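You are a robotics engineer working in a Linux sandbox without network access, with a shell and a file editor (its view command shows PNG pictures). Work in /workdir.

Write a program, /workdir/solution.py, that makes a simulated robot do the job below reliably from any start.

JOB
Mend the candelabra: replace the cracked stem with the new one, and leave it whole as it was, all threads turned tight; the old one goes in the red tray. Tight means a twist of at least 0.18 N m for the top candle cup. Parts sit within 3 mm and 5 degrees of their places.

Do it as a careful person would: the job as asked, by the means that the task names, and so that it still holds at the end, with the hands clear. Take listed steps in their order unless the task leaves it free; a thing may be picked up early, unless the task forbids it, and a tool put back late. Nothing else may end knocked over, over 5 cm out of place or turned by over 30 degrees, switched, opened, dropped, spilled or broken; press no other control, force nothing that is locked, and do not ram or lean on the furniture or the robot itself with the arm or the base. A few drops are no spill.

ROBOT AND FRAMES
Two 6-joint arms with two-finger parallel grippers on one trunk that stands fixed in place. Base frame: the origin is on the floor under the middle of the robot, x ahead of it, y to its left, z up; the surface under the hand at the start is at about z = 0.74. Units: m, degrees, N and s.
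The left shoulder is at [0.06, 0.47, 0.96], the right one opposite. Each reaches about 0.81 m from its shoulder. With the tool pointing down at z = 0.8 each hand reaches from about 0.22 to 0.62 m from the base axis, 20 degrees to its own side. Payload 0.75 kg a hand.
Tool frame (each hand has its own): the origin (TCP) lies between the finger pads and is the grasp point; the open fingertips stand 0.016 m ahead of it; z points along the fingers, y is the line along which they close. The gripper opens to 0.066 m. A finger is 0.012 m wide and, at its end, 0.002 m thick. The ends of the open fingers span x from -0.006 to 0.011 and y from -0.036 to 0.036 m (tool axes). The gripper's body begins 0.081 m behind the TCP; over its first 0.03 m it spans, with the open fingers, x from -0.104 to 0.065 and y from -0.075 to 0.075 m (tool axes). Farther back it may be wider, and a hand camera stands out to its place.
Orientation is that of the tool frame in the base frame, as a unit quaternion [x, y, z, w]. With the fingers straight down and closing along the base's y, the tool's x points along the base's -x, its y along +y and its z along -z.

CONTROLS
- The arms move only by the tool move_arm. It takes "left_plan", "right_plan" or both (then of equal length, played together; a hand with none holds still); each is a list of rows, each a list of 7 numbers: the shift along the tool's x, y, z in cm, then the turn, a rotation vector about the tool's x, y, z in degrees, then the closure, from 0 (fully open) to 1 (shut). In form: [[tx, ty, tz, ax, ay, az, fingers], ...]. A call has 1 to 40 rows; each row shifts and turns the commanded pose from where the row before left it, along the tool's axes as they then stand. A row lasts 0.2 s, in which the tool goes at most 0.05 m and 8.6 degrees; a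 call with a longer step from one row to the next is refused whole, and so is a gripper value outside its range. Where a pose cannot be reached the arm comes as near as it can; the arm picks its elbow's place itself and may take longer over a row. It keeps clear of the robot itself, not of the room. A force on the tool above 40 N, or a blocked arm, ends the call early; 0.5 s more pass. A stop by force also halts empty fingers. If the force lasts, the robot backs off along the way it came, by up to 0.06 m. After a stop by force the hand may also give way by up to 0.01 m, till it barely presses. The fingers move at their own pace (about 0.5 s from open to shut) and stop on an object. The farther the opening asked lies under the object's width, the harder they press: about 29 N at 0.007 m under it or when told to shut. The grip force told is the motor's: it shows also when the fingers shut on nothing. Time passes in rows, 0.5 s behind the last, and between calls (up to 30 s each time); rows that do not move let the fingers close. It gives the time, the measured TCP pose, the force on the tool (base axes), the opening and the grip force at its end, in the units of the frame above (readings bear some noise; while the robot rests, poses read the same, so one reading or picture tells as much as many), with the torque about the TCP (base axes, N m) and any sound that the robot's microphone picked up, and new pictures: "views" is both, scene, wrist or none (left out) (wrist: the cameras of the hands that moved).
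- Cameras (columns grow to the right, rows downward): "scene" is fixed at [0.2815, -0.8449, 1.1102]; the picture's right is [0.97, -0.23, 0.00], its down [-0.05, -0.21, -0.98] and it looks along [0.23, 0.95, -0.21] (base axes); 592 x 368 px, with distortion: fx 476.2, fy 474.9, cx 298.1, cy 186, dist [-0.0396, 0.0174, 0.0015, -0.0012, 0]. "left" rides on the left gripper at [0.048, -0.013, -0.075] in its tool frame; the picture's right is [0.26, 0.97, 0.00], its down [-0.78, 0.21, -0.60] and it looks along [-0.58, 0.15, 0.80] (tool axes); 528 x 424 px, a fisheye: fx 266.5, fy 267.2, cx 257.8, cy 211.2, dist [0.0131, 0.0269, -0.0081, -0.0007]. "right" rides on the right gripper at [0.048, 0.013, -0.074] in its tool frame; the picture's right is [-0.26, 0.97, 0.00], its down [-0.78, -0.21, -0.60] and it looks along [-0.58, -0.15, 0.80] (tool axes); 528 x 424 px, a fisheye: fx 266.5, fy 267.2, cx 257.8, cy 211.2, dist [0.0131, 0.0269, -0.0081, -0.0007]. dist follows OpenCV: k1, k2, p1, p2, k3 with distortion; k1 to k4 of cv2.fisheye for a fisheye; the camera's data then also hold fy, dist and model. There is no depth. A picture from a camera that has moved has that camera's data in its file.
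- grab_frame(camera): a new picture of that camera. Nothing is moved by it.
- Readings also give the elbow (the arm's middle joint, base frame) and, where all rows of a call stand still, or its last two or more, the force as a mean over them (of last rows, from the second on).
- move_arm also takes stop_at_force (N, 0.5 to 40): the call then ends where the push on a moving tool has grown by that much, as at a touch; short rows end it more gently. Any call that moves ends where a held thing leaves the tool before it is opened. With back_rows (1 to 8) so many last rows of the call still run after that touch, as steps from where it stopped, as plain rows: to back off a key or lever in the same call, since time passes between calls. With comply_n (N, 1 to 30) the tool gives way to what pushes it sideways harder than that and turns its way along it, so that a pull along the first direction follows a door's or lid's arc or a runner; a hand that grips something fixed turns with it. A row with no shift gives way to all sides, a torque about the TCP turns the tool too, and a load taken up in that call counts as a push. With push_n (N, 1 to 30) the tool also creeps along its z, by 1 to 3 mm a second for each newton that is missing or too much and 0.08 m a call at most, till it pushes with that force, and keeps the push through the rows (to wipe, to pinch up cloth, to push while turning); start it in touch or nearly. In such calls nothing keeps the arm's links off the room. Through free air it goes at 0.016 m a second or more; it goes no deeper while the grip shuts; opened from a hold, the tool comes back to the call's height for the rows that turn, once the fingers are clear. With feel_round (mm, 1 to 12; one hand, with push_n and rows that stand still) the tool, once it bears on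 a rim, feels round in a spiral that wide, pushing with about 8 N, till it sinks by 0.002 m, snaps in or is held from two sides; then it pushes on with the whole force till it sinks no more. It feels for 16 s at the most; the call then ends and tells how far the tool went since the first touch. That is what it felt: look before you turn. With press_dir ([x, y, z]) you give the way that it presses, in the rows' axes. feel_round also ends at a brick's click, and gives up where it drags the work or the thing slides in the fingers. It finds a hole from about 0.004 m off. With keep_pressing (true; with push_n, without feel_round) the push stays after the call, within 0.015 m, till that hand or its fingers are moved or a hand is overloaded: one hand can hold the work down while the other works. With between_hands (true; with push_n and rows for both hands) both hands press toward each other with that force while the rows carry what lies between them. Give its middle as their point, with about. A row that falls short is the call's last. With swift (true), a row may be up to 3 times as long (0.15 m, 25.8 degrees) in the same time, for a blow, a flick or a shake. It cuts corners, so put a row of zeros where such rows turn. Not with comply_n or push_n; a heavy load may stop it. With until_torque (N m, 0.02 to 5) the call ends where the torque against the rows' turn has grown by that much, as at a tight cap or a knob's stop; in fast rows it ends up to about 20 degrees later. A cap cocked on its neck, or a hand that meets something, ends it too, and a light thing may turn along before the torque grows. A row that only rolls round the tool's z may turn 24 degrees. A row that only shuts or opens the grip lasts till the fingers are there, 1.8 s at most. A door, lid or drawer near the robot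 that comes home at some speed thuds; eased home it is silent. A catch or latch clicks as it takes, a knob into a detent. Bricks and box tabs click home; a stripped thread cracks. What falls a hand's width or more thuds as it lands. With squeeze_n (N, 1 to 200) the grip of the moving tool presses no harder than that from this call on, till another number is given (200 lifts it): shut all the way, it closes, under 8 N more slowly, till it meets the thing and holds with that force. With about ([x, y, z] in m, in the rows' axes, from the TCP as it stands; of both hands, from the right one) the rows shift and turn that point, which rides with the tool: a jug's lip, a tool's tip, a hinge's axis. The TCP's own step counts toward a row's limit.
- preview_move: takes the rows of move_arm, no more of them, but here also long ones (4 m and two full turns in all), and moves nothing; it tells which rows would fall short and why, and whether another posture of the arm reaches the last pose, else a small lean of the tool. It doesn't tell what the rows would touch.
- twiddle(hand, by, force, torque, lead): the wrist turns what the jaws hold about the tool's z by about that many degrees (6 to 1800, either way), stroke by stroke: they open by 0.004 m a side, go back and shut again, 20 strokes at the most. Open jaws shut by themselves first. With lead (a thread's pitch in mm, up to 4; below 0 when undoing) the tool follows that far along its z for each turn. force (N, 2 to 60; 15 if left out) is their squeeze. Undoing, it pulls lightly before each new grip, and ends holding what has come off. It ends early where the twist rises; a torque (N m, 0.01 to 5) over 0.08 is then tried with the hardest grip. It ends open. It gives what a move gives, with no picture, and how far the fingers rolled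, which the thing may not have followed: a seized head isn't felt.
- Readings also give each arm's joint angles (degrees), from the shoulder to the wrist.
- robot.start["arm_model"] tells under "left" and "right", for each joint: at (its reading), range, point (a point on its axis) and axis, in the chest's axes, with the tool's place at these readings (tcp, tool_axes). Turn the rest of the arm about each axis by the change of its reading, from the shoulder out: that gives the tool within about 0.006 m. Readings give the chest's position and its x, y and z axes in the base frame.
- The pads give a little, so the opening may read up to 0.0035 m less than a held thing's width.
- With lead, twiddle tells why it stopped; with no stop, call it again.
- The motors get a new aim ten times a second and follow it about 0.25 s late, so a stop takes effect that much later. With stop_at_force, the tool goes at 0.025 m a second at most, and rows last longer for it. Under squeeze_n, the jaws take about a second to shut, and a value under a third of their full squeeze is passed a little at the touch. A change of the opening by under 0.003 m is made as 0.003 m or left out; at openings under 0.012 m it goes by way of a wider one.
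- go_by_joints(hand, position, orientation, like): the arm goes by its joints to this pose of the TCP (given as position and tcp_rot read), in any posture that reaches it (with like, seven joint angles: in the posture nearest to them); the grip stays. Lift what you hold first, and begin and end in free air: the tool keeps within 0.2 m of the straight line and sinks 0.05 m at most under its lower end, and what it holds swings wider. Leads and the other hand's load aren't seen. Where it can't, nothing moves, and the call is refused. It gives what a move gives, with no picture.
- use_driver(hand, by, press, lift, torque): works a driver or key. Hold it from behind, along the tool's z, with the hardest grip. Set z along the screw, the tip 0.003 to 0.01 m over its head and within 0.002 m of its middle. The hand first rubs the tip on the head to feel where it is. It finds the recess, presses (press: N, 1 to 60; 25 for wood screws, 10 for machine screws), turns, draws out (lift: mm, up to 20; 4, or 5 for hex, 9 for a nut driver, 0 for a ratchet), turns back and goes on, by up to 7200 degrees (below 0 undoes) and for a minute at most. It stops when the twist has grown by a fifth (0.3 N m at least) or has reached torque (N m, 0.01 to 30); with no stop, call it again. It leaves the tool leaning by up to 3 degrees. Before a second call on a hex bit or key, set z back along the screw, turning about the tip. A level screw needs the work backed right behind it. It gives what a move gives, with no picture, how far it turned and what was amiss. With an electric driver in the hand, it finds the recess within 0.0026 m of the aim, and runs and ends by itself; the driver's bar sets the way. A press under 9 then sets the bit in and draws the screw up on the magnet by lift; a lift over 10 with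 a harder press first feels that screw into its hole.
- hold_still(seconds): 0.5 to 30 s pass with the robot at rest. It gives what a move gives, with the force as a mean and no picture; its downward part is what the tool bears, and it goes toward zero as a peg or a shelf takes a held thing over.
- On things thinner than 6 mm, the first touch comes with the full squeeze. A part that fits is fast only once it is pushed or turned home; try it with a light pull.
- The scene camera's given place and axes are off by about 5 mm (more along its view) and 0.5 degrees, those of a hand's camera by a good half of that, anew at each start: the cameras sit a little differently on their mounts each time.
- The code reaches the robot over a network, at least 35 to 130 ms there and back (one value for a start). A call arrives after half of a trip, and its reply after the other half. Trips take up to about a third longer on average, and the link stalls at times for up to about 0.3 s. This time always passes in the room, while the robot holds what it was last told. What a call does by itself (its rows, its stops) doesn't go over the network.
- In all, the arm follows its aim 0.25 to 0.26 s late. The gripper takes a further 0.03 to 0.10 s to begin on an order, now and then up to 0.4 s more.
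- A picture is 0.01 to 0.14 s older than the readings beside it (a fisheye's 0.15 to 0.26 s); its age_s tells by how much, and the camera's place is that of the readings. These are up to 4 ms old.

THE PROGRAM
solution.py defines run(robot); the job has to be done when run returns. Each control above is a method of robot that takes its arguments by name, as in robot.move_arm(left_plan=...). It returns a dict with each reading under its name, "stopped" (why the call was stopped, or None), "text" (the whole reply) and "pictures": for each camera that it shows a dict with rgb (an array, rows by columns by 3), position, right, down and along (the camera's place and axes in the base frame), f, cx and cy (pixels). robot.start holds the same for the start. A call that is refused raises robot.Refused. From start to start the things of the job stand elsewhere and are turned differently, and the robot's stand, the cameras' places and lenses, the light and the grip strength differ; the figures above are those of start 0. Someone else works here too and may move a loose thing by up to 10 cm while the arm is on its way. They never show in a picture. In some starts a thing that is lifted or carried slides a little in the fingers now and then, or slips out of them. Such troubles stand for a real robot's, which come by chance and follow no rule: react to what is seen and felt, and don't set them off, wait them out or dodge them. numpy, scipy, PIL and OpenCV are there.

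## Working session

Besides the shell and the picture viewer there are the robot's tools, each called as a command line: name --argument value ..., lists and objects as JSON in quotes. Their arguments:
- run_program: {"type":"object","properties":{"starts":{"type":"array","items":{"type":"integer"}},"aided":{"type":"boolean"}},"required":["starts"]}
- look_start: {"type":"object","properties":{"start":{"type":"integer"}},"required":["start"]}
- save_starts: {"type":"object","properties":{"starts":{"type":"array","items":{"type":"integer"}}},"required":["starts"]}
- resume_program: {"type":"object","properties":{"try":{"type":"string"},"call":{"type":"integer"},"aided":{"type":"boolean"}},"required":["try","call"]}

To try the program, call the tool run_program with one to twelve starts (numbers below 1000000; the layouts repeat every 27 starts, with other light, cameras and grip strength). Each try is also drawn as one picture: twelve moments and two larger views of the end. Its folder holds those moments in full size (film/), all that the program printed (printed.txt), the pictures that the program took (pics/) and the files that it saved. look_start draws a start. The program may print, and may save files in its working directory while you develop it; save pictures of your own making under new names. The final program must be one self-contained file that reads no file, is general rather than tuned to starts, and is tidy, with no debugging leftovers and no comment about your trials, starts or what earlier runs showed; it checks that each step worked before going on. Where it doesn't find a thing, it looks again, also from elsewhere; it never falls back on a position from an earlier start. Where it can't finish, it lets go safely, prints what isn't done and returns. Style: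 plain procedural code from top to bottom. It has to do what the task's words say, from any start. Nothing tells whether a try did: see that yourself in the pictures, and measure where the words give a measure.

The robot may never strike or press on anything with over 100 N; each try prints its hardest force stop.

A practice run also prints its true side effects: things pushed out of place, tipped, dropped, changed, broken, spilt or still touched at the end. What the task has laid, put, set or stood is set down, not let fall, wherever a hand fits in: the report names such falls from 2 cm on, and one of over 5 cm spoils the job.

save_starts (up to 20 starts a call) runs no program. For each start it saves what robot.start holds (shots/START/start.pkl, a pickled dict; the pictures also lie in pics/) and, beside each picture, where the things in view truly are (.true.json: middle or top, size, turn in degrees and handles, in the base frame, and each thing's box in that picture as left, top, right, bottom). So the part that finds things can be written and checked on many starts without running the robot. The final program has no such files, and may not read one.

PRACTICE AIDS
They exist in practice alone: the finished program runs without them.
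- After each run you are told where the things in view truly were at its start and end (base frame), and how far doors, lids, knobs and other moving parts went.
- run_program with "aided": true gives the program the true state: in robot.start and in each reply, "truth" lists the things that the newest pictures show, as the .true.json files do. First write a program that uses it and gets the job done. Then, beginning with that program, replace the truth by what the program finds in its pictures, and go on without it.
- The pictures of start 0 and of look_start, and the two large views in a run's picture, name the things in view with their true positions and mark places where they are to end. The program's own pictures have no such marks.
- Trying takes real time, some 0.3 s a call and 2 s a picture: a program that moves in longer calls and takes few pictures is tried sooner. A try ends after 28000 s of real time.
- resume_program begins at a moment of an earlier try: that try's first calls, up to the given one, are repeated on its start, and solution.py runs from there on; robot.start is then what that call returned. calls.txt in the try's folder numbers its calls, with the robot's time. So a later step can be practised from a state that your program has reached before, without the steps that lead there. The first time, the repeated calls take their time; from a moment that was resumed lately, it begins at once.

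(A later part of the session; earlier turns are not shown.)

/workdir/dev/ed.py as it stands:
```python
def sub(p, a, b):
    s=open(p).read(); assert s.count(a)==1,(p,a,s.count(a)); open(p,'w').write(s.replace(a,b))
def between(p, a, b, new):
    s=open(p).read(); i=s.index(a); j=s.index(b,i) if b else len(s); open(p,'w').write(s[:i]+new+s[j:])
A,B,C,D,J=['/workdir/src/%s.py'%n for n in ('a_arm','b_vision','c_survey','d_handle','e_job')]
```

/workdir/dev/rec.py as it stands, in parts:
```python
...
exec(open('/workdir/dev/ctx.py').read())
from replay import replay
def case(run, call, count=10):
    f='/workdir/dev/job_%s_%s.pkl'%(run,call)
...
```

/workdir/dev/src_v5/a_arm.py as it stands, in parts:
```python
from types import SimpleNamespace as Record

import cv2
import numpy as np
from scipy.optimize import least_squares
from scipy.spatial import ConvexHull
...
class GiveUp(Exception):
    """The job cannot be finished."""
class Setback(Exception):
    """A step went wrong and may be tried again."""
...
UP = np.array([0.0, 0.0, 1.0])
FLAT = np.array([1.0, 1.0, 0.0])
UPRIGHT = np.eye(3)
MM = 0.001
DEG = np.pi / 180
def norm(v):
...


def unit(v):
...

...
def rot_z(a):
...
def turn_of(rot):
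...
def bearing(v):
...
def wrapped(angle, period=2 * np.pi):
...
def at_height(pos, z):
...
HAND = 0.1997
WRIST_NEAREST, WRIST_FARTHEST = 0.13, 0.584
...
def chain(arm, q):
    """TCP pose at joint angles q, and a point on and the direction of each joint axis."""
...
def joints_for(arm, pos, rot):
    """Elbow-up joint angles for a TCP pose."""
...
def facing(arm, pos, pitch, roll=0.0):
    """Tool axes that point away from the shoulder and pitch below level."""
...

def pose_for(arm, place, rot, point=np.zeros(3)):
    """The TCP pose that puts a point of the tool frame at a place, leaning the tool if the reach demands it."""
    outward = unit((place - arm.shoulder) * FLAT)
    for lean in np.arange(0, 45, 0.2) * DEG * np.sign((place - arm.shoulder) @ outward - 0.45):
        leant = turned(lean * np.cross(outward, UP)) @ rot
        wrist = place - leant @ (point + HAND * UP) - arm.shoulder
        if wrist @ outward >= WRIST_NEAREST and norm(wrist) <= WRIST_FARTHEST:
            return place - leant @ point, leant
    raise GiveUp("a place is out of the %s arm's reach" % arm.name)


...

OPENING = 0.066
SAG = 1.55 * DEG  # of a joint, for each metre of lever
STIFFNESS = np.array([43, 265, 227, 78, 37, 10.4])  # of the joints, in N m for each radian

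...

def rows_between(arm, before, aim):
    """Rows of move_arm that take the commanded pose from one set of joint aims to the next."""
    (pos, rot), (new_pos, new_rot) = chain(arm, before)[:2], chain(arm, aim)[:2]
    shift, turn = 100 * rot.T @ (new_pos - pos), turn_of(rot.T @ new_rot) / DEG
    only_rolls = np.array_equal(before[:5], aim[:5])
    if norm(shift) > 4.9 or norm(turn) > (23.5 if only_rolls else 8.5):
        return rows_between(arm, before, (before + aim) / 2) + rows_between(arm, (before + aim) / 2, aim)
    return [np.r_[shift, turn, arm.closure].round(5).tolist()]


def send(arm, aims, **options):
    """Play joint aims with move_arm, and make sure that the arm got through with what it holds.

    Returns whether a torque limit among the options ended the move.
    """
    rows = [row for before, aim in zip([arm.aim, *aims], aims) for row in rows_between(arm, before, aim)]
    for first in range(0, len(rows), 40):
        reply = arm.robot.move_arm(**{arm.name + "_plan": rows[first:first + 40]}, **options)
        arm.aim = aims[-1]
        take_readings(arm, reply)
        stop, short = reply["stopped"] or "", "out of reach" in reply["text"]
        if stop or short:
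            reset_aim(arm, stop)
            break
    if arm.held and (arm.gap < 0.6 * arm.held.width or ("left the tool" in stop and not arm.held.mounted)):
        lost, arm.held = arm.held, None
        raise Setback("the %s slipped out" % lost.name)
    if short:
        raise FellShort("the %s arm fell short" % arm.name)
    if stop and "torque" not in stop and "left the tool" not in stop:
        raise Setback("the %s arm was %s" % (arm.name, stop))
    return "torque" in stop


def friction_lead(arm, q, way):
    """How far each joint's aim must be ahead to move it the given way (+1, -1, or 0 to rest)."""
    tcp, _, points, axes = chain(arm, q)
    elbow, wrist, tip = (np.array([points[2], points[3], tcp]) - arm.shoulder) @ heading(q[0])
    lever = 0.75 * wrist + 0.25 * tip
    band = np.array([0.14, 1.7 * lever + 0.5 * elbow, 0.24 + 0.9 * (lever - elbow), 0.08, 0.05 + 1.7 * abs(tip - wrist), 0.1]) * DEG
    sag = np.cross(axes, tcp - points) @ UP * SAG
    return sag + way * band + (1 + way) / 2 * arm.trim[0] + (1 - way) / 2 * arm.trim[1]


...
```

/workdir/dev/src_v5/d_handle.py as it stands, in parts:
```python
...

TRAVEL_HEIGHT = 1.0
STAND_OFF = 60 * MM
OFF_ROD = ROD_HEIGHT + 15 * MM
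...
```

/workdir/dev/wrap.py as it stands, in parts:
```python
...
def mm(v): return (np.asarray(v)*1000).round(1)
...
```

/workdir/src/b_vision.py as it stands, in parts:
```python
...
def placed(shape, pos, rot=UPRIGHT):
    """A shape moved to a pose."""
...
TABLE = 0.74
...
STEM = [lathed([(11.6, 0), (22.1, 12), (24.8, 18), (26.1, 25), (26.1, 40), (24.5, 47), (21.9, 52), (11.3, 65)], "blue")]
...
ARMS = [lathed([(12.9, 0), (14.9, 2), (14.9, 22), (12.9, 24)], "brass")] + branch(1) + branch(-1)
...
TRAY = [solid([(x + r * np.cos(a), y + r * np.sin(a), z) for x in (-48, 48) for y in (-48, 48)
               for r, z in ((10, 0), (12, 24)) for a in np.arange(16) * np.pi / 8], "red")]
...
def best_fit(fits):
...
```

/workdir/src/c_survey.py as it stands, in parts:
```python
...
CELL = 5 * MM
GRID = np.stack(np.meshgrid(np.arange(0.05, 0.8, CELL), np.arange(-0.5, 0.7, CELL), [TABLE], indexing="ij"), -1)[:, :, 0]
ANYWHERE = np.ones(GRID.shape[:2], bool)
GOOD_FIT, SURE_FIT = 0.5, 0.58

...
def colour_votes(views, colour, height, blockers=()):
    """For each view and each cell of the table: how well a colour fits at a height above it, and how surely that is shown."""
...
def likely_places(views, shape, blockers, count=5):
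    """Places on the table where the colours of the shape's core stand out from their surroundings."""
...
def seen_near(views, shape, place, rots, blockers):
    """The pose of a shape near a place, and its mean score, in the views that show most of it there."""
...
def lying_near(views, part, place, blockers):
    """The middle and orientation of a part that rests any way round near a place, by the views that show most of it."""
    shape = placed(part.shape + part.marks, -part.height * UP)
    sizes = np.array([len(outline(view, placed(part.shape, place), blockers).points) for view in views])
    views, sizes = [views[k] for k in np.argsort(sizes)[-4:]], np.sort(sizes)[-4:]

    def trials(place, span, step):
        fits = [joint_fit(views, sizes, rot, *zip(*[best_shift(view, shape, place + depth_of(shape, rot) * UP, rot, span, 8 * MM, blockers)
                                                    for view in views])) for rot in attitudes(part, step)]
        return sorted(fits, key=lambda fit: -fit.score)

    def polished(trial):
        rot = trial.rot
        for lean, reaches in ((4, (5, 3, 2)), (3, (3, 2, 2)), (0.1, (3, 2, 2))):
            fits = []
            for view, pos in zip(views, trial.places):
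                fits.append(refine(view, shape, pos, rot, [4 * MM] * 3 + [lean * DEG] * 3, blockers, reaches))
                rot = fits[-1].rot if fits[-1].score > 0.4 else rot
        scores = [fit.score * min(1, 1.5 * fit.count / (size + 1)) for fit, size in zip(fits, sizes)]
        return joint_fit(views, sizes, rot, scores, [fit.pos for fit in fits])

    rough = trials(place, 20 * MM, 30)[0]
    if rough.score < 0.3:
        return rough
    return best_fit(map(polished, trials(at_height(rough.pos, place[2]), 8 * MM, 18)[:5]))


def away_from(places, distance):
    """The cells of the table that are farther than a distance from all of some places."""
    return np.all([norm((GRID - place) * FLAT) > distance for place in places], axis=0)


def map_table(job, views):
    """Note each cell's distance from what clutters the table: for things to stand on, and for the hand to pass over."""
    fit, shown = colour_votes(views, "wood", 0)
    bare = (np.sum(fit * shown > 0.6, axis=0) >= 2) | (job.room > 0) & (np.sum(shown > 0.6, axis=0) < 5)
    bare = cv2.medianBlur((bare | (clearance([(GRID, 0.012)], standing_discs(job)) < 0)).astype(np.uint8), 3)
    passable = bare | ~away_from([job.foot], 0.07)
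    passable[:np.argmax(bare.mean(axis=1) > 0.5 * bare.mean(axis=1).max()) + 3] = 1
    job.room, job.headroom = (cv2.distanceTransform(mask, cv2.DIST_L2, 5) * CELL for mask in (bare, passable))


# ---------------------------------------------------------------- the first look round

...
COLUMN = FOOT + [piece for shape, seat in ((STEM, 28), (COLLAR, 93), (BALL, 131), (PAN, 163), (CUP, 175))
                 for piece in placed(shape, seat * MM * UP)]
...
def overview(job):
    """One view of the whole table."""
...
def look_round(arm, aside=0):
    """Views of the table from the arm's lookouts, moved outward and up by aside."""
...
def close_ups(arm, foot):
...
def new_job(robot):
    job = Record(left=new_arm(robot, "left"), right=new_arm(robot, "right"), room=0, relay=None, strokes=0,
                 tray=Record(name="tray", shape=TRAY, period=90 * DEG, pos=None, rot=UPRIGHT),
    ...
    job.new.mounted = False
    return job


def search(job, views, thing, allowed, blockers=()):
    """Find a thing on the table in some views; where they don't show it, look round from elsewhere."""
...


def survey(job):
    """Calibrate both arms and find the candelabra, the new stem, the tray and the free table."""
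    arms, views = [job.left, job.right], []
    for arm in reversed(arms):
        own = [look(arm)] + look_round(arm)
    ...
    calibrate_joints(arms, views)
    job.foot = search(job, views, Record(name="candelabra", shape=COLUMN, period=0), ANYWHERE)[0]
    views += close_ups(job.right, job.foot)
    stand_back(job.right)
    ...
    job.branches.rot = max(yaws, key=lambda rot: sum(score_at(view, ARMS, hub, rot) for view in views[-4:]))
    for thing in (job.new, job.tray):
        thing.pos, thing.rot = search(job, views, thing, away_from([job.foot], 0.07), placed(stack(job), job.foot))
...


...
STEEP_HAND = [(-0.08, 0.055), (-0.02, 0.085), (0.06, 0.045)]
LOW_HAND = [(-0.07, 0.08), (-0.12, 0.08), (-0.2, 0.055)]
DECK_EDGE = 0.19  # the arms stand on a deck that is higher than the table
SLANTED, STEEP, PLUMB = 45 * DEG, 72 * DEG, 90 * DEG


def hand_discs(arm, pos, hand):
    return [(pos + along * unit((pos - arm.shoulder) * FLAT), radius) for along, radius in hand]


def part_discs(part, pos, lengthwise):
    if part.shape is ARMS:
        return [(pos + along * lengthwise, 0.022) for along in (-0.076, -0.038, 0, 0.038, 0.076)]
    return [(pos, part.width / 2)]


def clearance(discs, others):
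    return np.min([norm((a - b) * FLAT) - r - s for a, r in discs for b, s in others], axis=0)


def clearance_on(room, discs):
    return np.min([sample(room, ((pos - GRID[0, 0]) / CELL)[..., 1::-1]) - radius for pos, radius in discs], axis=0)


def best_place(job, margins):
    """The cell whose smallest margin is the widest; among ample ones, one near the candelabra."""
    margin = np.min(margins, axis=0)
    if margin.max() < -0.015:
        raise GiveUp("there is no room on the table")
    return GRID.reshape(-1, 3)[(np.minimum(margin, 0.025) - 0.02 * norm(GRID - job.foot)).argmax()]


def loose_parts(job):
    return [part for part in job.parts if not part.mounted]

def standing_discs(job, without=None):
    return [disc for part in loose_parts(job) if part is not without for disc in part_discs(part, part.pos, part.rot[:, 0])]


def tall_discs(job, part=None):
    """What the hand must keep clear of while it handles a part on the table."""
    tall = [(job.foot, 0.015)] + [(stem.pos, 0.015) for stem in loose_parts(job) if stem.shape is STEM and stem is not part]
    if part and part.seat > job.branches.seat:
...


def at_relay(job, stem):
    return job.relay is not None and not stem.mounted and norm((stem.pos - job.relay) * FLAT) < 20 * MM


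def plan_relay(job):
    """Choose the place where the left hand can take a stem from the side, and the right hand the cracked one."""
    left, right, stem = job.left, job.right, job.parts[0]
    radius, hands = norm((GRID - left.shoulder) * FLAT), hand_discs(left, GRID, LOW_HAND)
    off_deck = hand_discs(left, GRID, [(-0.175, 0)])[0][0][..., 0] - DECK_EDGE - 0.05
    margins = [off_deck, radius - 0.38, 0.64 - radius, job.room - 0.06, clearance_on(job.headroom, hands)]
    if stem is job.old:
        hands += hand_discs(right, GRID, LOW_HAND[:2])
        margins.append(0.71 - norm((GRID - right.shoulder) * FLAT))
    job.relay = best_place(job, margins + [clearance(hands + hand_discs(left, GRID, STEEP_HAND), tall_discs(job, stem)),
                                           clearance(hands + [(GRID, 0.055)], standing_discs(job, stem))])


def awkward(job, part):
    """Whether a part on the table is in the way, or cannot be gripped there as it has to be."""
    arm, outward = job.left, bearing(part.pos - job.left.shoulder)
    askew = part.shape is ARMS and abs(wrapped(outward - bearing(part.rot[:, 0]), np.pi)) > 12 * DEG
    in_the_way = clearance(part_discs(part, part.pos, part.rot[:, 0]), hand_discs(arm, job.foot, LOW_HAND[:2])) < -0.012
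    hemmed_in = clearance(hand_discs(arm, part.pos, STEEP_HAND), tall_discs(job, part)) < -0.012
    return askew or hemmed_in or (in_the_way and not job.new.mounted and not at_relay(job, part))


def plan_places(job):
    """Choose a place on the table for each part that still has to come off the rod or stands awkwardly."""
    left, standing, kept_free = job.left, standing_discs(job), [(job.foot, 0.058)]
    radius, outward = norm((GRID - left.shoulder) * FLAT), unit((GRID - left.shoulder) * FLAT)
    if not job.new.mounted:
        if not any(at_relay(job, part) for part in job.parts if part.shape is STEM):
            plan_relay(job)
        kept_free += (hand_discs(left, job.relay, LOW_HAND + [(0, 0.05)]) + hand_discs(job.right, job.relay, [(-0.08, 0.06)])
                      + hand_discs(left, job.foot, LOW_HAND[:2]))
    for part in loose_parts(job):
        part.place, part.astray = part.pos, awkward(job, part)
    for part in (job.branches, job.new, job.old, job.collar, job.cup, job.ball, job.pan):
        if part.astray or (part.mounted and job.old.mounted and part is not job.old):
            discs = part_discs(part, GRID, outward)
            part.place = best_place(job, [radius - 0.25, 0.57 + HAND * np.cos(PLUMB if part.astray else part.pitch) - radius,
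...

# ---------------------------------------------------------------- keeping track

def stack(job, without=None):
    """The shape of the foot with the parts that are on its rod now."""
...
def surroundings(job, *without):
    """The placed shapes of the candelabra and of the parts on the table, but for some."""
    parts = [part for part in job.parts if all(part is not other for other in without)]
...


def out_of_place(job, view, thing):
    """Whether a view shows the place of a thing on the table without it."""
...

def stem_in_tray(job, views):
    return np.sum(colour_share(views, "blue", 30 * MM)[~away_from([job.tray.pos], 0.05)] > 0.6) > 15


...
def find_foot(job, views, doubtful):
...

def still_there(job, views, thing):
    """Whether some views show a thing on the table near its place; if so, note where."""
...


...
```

```bash
cd /workdir; python3 - <<'E'
exec(open('dev/ed.py').read())
# ---------------- arm
sub(A,'from types import SimpleNamespace as Record\n','from itertools import product\nfrom types import SimpleNamespace as Record\n')
sub(A,'''def pose_for(arm, place, rot, point=np.zeros(3)):
''','''def in_reach(arm, pos, rot):
    """Whether the arm can take a TCP pose with its joints well within their ranges."""
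    q, wrist = joints_for(arm, pos, rot), pos - HAND * rot[:, 2] - arm.shoulder
    wrist_fits = abs(q[3]) < min(70 * DEG, 15 * DEG + 3 * abs(q[4])) and q[4] < 115 * DEG and abs(q[5]) < 165 * DEG
    return wrist_fits and wrist @ unit((pos - arm.shoulder) * FLAT) >= WRIST_NEAREST and norm(wrist) <= WRIST_FARTHEST


def pose_for(arm, place, rot, point=np.zeros(3)):
''')
sub(A,'''    if short:
        raise FellShort''','''    if arm.held and arm.gap < arm.held.gap - 3 * MM:
        arm.held.gap = arm.gap
        raise Setback("the %s slid in the fingers" % arm.held.name)
    if short:
        raise FellShort''')
sub(A,'''def friction_lead(arm, q, way):
''','''def allowed(arm, pos, rot):
    """Ask the robot whether it can take a TCP pose without meeting itself."""
    overhead = joints_for(arm, *pose_for(arm, at_height(pos, TRAVEL_HEIGHT), rot))
    aims = [arm.aim, *np.linspace(arm.posture, overhead, 8)[1:] - arm.offset, joints_for(arm, pos, rot) - arm.offset]
    rows = [row_between(arm, before, aim).tolist() for before, aim in zip(aims, aims[1:])]
    return not re.search(r"\\b%d \\(" % len(rows), arm.robot.preview_move(**{arm.name + "_plan": rows})["text"])


def friction_lead(arm, q, way):
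''')
sub(A,'from itertools','import re\nfrom itertools')
between(A,'def rows_between','def send','''def row_between(arm, before, aim):
    """The row that takes the commanded pose from one set of joint aims to the next."""
    (pos, rot), (new_pos, new_rot) = chain(arm, before)[:2], chain(arm, aim)[:2]
    return np.r_[100 * rot.T @ (new_pos - pos), turn_of(rot.T @ new_rot) / DEG, arm.closure].round(5)


def rows_between(arm, before, aim):
    """The same way in rows that are short enough for move_arm."""
    row, only_rolls = row_between(arm, before, aim), np.array_equal(before[:5], aim[:5])
    if norm(row[:3]) > 4.9 or norm(row[3:6]) > (23.5 if only_rolls else 8.5):
        return rows_between(arm, before, (before + aim) / 2) + rows_between(arm, (before + aim) / 2, aim)
    return [row.tolist()]


''')
sub(A,'OPENING = 0.066\n','OPENING = 0.066\nTRAVEL_HEIGHT = 1.0\n')
sub(D,'TRAVEL_HEIGHT = 1.0\n','')

# ---------------- survey
sub(C,'ANYWHERE = np.ones(GRID.shape[:2], bool)\nGOOD_FIT, SURE_FIT = 0.5, 0.58','GOOD_FIT, SURE_FIT = 0.5, 0.58')
sub(C,'''    """The middle and orientation of a part that rests any way round near a place, by the views that show most of it."""''',
'''    """The pose and score of a part that rests any way round near a place, by the views that show most of it."""''')
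sub(C,'''    rough = trials(place, 20 * MM, 30)[0]
    if rough.score < 0.3:
        return rough
    return best_fit(map(polished, trials(at_height(rough.pos, place[2]), 8 * MM, 18)[:5]))
''','''    fit = trials(place, 20 * MM, 30)[0]
    if fit.score > 0.3:
        fit = best_fit(map(polished, trials(at_height(fit.pos, place[2]), 8 * MM, 18)[:5]))
    return Record(pos=fit.pos - part.height * fit.rot[:, 2], rot=fit.rot, score=fit.score)
''')
between(C,'def away_from','# ---------------------------------------------------------------- the first','''def signed_distance(mask):
    return (distance_transform_edt(mask) - distance_transform_edt(~mask)).astype(np.float32) * CELL


def map_table(job, views):
    """Note each cell's distance from what clutters the table: for things to stand on, and for the hand to pass over."""
    fit, shown = colour_votes(views, "wood", 0, surroundings(job))
    bare = (np.sum(fit * shown > 0.6, axis=0) >= 2) | (job.room > 0) & (np.sum(shown > 0.6, axis=0) < 5)
    bare = cv2.medianBlur((bare | (clearance([(GRID, 0.012)], standing_discs(job)) < 0)).astype(np.uint8), 3) > 0
    passable = bare | (clearance([(GRID, 0.012)], [(job.foot, 0.058), (job.tray.pos, 0.078)]) < 0)
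    passable[:np.argmax(bare.mean(axis=1) > 0.5 * bare.mean(axis=1).max()) + 3] = True
    job.room, job.headroom = signed_distance(bare), signed_distance(passable)


''')
sub(A,'from scipy.optimize','from scipy.ndimage import distance_transform_edt\nfrom scipy.optimize')
sub(C,'room=0, relay=None, strokes=0,','room=0, relay=None, strokes=0, touched=None,')
between(C,'def search','def survey','''def search(job, name, finder):
    """The best of the fits that a finder makes in the latest views; if none is sure, look round from elsewhere."""
    for aside, enough in ((0.04, SURE_FIT), (-0.02, GOOD_FIT), (None, GOOD_FIT)):
        fits = finder(job.views)
        if any(fit.score > enough for fit in fits):
            return best_fit(fits)
        if aside is not None:
            job.views = job.views + look_round(job.left, aside) + look_round(job.right, aside)
    raise GiveUp("the %s is nowhere to be seen" % name)


def find_standing(job, name, shape, rots=(UPRIGHT,), blockers=()):
    """The pose of a thing that stands upright on the table."""
    fit = search(job, name, lambda views: [seen_near(views, shape, place, rots, blockers)
                                           for place in likely_places(views, shape, blockers)])
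    return at_height(fit.pos, TABLE), rot_z(bearing(fit.rot[:, 0]))


def find_tray(job, blockers):
    rots = [rot_z(angle * DEG) for angle in range(0, 90, 5)]
    job.tray.pos, job.tray.rot = find_standing(job, job.tray.name, TRAY, rots, blockers)


def note_pose(job, part, fit):
    """Note from a fit whether a part sits on the rod, stands on the table or has toppled, and where."""
    upright = (abs(fit.rot[2, 2]) if part.reversible else fit.rot[2, 2]) > np.cos(14 * DEG)
    middle = fit.pos + part.height * fit.rot[:, 2]
    part.mounted = norm((middle - job.foot) * FLAT) < 8 * MM and (upright or part is not job.cup)
    part.pos, part.rot = fit.pos, fit.rot
    if upright or part.mounted:
        part.pos, part.rot = middle - part.height * UP, rot_z(bearing(fit.rot[:, 0]))


def find_part(job, part, blockers, *places):
    """Find a part however it lies, on the table or at one of some other places."""
    note_pose(job, part, search(job, part.name, lambda views: [
        lying_near(views, part, place, blockers) for place in [*places, *likely_places(views, part.shape, blockers)]]))


''')
sub(C,'''    arms, views = [job.left, job.right], []
''','''    arms, views = [job.left, job.right], []
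''')
between(C,'''    job.foot = search(job, views, Record(name="candelabra", shape=COLUMN''','''    views += close_ups(job.right''','''    job.views = views
    job.foot = find_standing(job, "candelabra", COLUMN)[0]
''')
between(C,'''    for thing in (job.new, job.tray):''','''    map_table(job, views)

''','''    job.views = views
    find_tray(job, placed(stack(job), job.foot))
    find_part(job, job.new, surroundings(job, job.new))
''')
sub(C,'''DECK_EDGE = 0.19  # the arms stand on a deck that is higher than the table
SLANTED, STEEP, PLUMB = 45 * DEG, 72 * DEG, 90 * DEG
''','''SLANTED, STEEP, PLUMB = 45 * DEG, 72 * DEG, 90 * DEG

# The hand as balls: middle in the tool frame, and radius, in mm. A finger's y counts from its inner face.
BODY_BALLS = [(0, y, -97, 22) for y in (-55, -25, 25, 55)] + [(42, 0, -92, 25), (-45, 0, -100, 24), (-82, 0, -100, 24),
                                                              (0, 0, -135, 42), (0, 0, -170, 42), (0, 0, -205, 42)]
FINGER_BALLS = [(3, 0, 13, 3.5), (2, 0, 0, 9), (1, 2, -18, 14), (0, 5, -36, 19), (2, 10, -56, 27)]
DECK_EDGE, DECK_TOP = 0.19, 0.835  # the arms stand on a deck that is higher than the table
CLUTTER_TOP = TABLE + 0.1


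def hand_balls(arm, pos, rot, gap):
    """Balls round the hand and forearm at a TCP pose, with a margin that grows away from the fingertips."""
    fingers = [(x, side * (y + gap / 2 / MM), z, radius) for x, y, z, radius in FINGER_BALLS for side in (1, -1)]
    balls = np.array(BODY_BALLS + fingers) * MM
    elbow, wrist = chain(arm, joints_for(arm, pos, rot))[2][2:4]
    forearm = [(*(wrist + share * (elbow - wrist)), 0.045) for share in (0.15, 0.3, 0.45)]
    return np.vstack([np.column_stack([pos + balls[:, :3] @ rot.T, balls[:, 3] + np.clip(-0.1 * balls[:, 2], MM, 10 * MM)]), forearm])


def crowding(job, balls, part):
    """For each set of balls: how deep it gets into the table, the deck, the clutter and all things but a part."""
    balls = np.array(balls)
    points, x, z = balls[..., :3], balls[..., 0], balls[..., 2]
    leeway = np.min([z - TABLE, np.maximum(x - DECK_EDGE, z - DECK_TOP),
                     np.maximum(clearance_on(job.headroom, [(points, 0)]), z - CLUTTER_TOP)], axis=0)
    for piece in surroundings(job, part) + placed(TRAY, job.tray.pos, job.tray.rot):
        near = np.all((points > piece.points.min(axis=0) - 0.06) & (points < piece.points.max(axis=0) + 0.06), axis=-1)
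        leeway[near] = np.minimum(leeway[near], (points[near] @ piece.planes[:, :3].T + piece.planes[:, 3]).max(axis=1))
    return norm(np.maximum(balls[..., 3] - leeway, 0))
''')
sub(C,'''def standing_discs(job, without=None):
    return [disc for part in loose_parts(job) if part is not without for disc in part_discs(part, part.pos, part.rot[:, 0])]
''','''def middle_of(part):
    return part.pos + part.height * part.rot[:, 2]


def toppled(part):
    return part.rot[2, 2] < 0.999


def discarded(job):
    return not job.old.mounted and norm((middle_of(job.old) - job.tray.pos) * FLAT) < 55 * MM


def next_stem(job):
    """The stem whose turn it is, if any."""
    return job.old if not discarded(job) else job.new if not job.new.mounted else None


def standing_discs(job, without=None):
    return [disc for part in loose_parts(job) if part is not without for disc in part_discs(part, middle_of(part), part.rot[:, 0])]
''')
sub(C,'''    tall = [(job.foot, 0.015)] + [(stem.pos, 0.015) for''','''    tall = [(job.foot, 0.015)] + [(middle_of(stem), 0.015) for''')
between(C,'def at_relay','# ---------------------------------------------------------------- keeping track','''def at_relay(job, stem):
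    return job.relay is not None and not (stem.mounted or toppled(stem)) and norm((stem.pos - job.relay) * FLAT) < 20 * MM


def plan_relay(job, stem):
    """Choose the place where the left hand can take a stem from the side, and the right hand the cracked one."""
    left, right = job.left, job.right
    radius, hands = norm((GRID - left.shoulder) * FLAT), hand_discs(left, GRID, LOW_HAND)
    off_deck = hand_discs(left, GRID, [(-0.175, 0)])[0][0][..., 0] - DECK_EDGE - 0.05
    margins = [off_deck, radius - 0.38, 0.64 - radius, job.room - 0.06, clearance_on(job.headroom, hands),
               clearance(hands, [(job.tray.pos, 0.07)])]
    if stem is job.old:
        hands += hand_discs(right, GRID, LOW_HAND[:2])
        margins.append(0.71 - norm((GRID - right.shoulder) * FLAT))
    movable = np.maximum(clearance(hands + [(GRID, 0.055)], standing_discs(job, stem)), -0.012)
    job.relay = best_place(job, margins + [movable, clearance(hands + hand_discs(left, GRID, STEEP_HAND), tall_discs(job, stem))])


def stem_lanes(job):
    """Discs that have to stay free for the stems and for the hands that hold them low over the table."""
    if not next_stem(job):
        return []
    lanes = hand_discs(job.left, job.relay, LOW_HAND + [(0, 0.05)]) + hand_discs(job.left, job.foot, LOW_HAND[:2])
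    return lanes + hand_discs(job.right, job.relay, [(-0.08, 0.06)]) * (not discarded(job))


def awkward(job, part):
    """Whether a loose part has toppled, is in the way, or cannot be gripped there as it has to be."""
    if (part is job.old and discarded(job)) or (part is next_stem(job) and at_relay(job, part)):
        return False
    discs = part_discs(part, part.pos, part.rot[:, 0])
    if toppled(part) or clearance(discs, stem_lanes(job) + [(job.foot, 0.058)]) < -0.012:
        return True
    if part.shape is STEM:
        return part is next_stem(job)
    arm, outward = job.left, bearing(part.pos - job.left.shoulder)
    askew = part.shape is ARMS and abs(wrapped(outward - bearing(part.rot[:, 0]), np.pi)) > 12 * DEG
    hemmed_in = clearance(hand_discs(arm, part.pos, STEEP_HAND), tall_discs(job, part)) < -0.012
    rot = facing(arm, part.pos, STEEP - 4 * DEG)
    pos = at_height(part.pos, TABLE + part.height) - rot @ part.pad
    return askew or hemmed_in or not in_reach(arm, pos, rot) or crowding(job, [hand_balls(arm, pos, rot, OPENING)], part)[0] > 12 * MM


def plan_places(job):
    """Choose a place on the table for each part that still has to come off the rod or stands awkwardly."""
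    left, stem, standing = job.left, next_stem(job), standing_discs(job)
    radius, outward = norm((GRID - left.shoulder) * FLAT), unit((GRID - left.shoulder) * FLAT)
    if stem and not at_relay(job, stem):
        plan_relay(job, stem)
    for part in loose_parts(job):
        part.place, part.astray = at_height(part.pos, TABLE), awkward(job, part)
    for part in (job.branches, job.new, job.old, job.collar, job.cup, job.ball, job.pan):
        if part is stem:
            part.place = job.relay
        elif part.astray or (part.mounted and job.old.mounted):
            discs = part_discs(part, GRID, outward)
            part.place = best_place(job, [radius - 0.25, 0.63 - radius, GRID[..., 0] - DECK_EDGE - 0.085, job.room - 0.045,
                                          clearance_on(job.room, discs) - 0.01, job.headroom - 0.06,
                                          clearance(discs, stem_lanes(job) + [(job.foot, 0.058)]),
                                          clearance(discs + [(GRID, 0.045)], standing),
                                          clearance(hand_discs(left, GRID, STEEP_HAND), tall_discs(job, part))])
            standing += part_discs(part, part.place, unit((part.place - left.shoulder) * FLAT))


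''')
between(C,'def stem_in_tray','def still_there','''def find_foot(job, doubtful):
    shape = [piece for piece in stack(job, doubtful) if piece.colour != "steel"]
    fit = seen_near(job.views, shape, job.foot, [UPRIGHT], ())
    job.foot = fit.pos if fit.score > GOOD_FIT else find_standing(job, "candelabra", shape)[0]


''')
between(C,'def still_there',None,'''def still_there(job, thing):
    """Whether the latest views show a loose thing near its place; if so, note where."""
    fit = seen_near(job.views, thing.shape, thing.pos, [thing.rot], surroundings(job, thing))
    if fit.score > SURE_FIT:
        thing.pos = at_height(fit.pos, thing.pos[2])
    return fit.score > SURE_FIT


def take_stock(job, doubtful=None):
    """Check from above that all things are where they are believed to be; if not, find them and plan anew."""
    view = overview(job)
    things = [thing for thing in [job.tray] + loose_parts(job) if thing is not doubtful]
    if doubtful or any(out_of_place(job, view, thing) for thing in things):
        job.views = [view] + look_round(job.left) + look_round(job.right)
        find_foot(job, doubtful)
        job.views += close_ups(job.left, job.foot)
        missing = [thing for thing in things if not still_there(job, thing)] + [doubtful] * bool(doubtful)
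        for index, thing in enumerate(missing):
            others = surroundings(job, *missing[index:])
            if thing is job.tray:
                find_tray(job, others)
            else:
                find_part(job, thing, others, job.foot + thing.seat * UP if thing is doubtful else at_height(thing.pos, TABLE))
        map_table(job, job.views)
        plan_places(job)
''')
sub(C,'''    """The placed shapes of the candelabra and of the parts on the table, but for some."""''','''    """The placed shapes of the candelabra and of the loose parts, but for some."""''')
E
grep -n "STAND_OFF\|astray" src/*.py
```

```text
src/c_survey.py:167:                  pos=None, rot=UPRIGHT, faced=None, mounted=True, astray=False)
src/c_survey.py:397:        part.place, part.astray = at_height(part.pos, TABLE), awkward(job, part)
src/c_survey.py:401:        elif part.astray or (part.mounted and job.old.mounted):
src/d_handle.py:5:STAND_OFF = 60 * MM
src/d_handle.py:51:    roll = wrapped(askew, np.pi) if part.shape is ARMS else np.clip(wrapped(askew), -2.7, 2.7) * part.astray
src/d_handle.py:61:    travel(arm, *grip_pose(arm, part, pitch, STAND_OFF))
src/d_handle.py:64:    glide(arm, *grip_pose(arm, part, pitch, 0.6 * STAND_OFF), step=0.01)
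src/e_job.py:8:        if part.astray:
```

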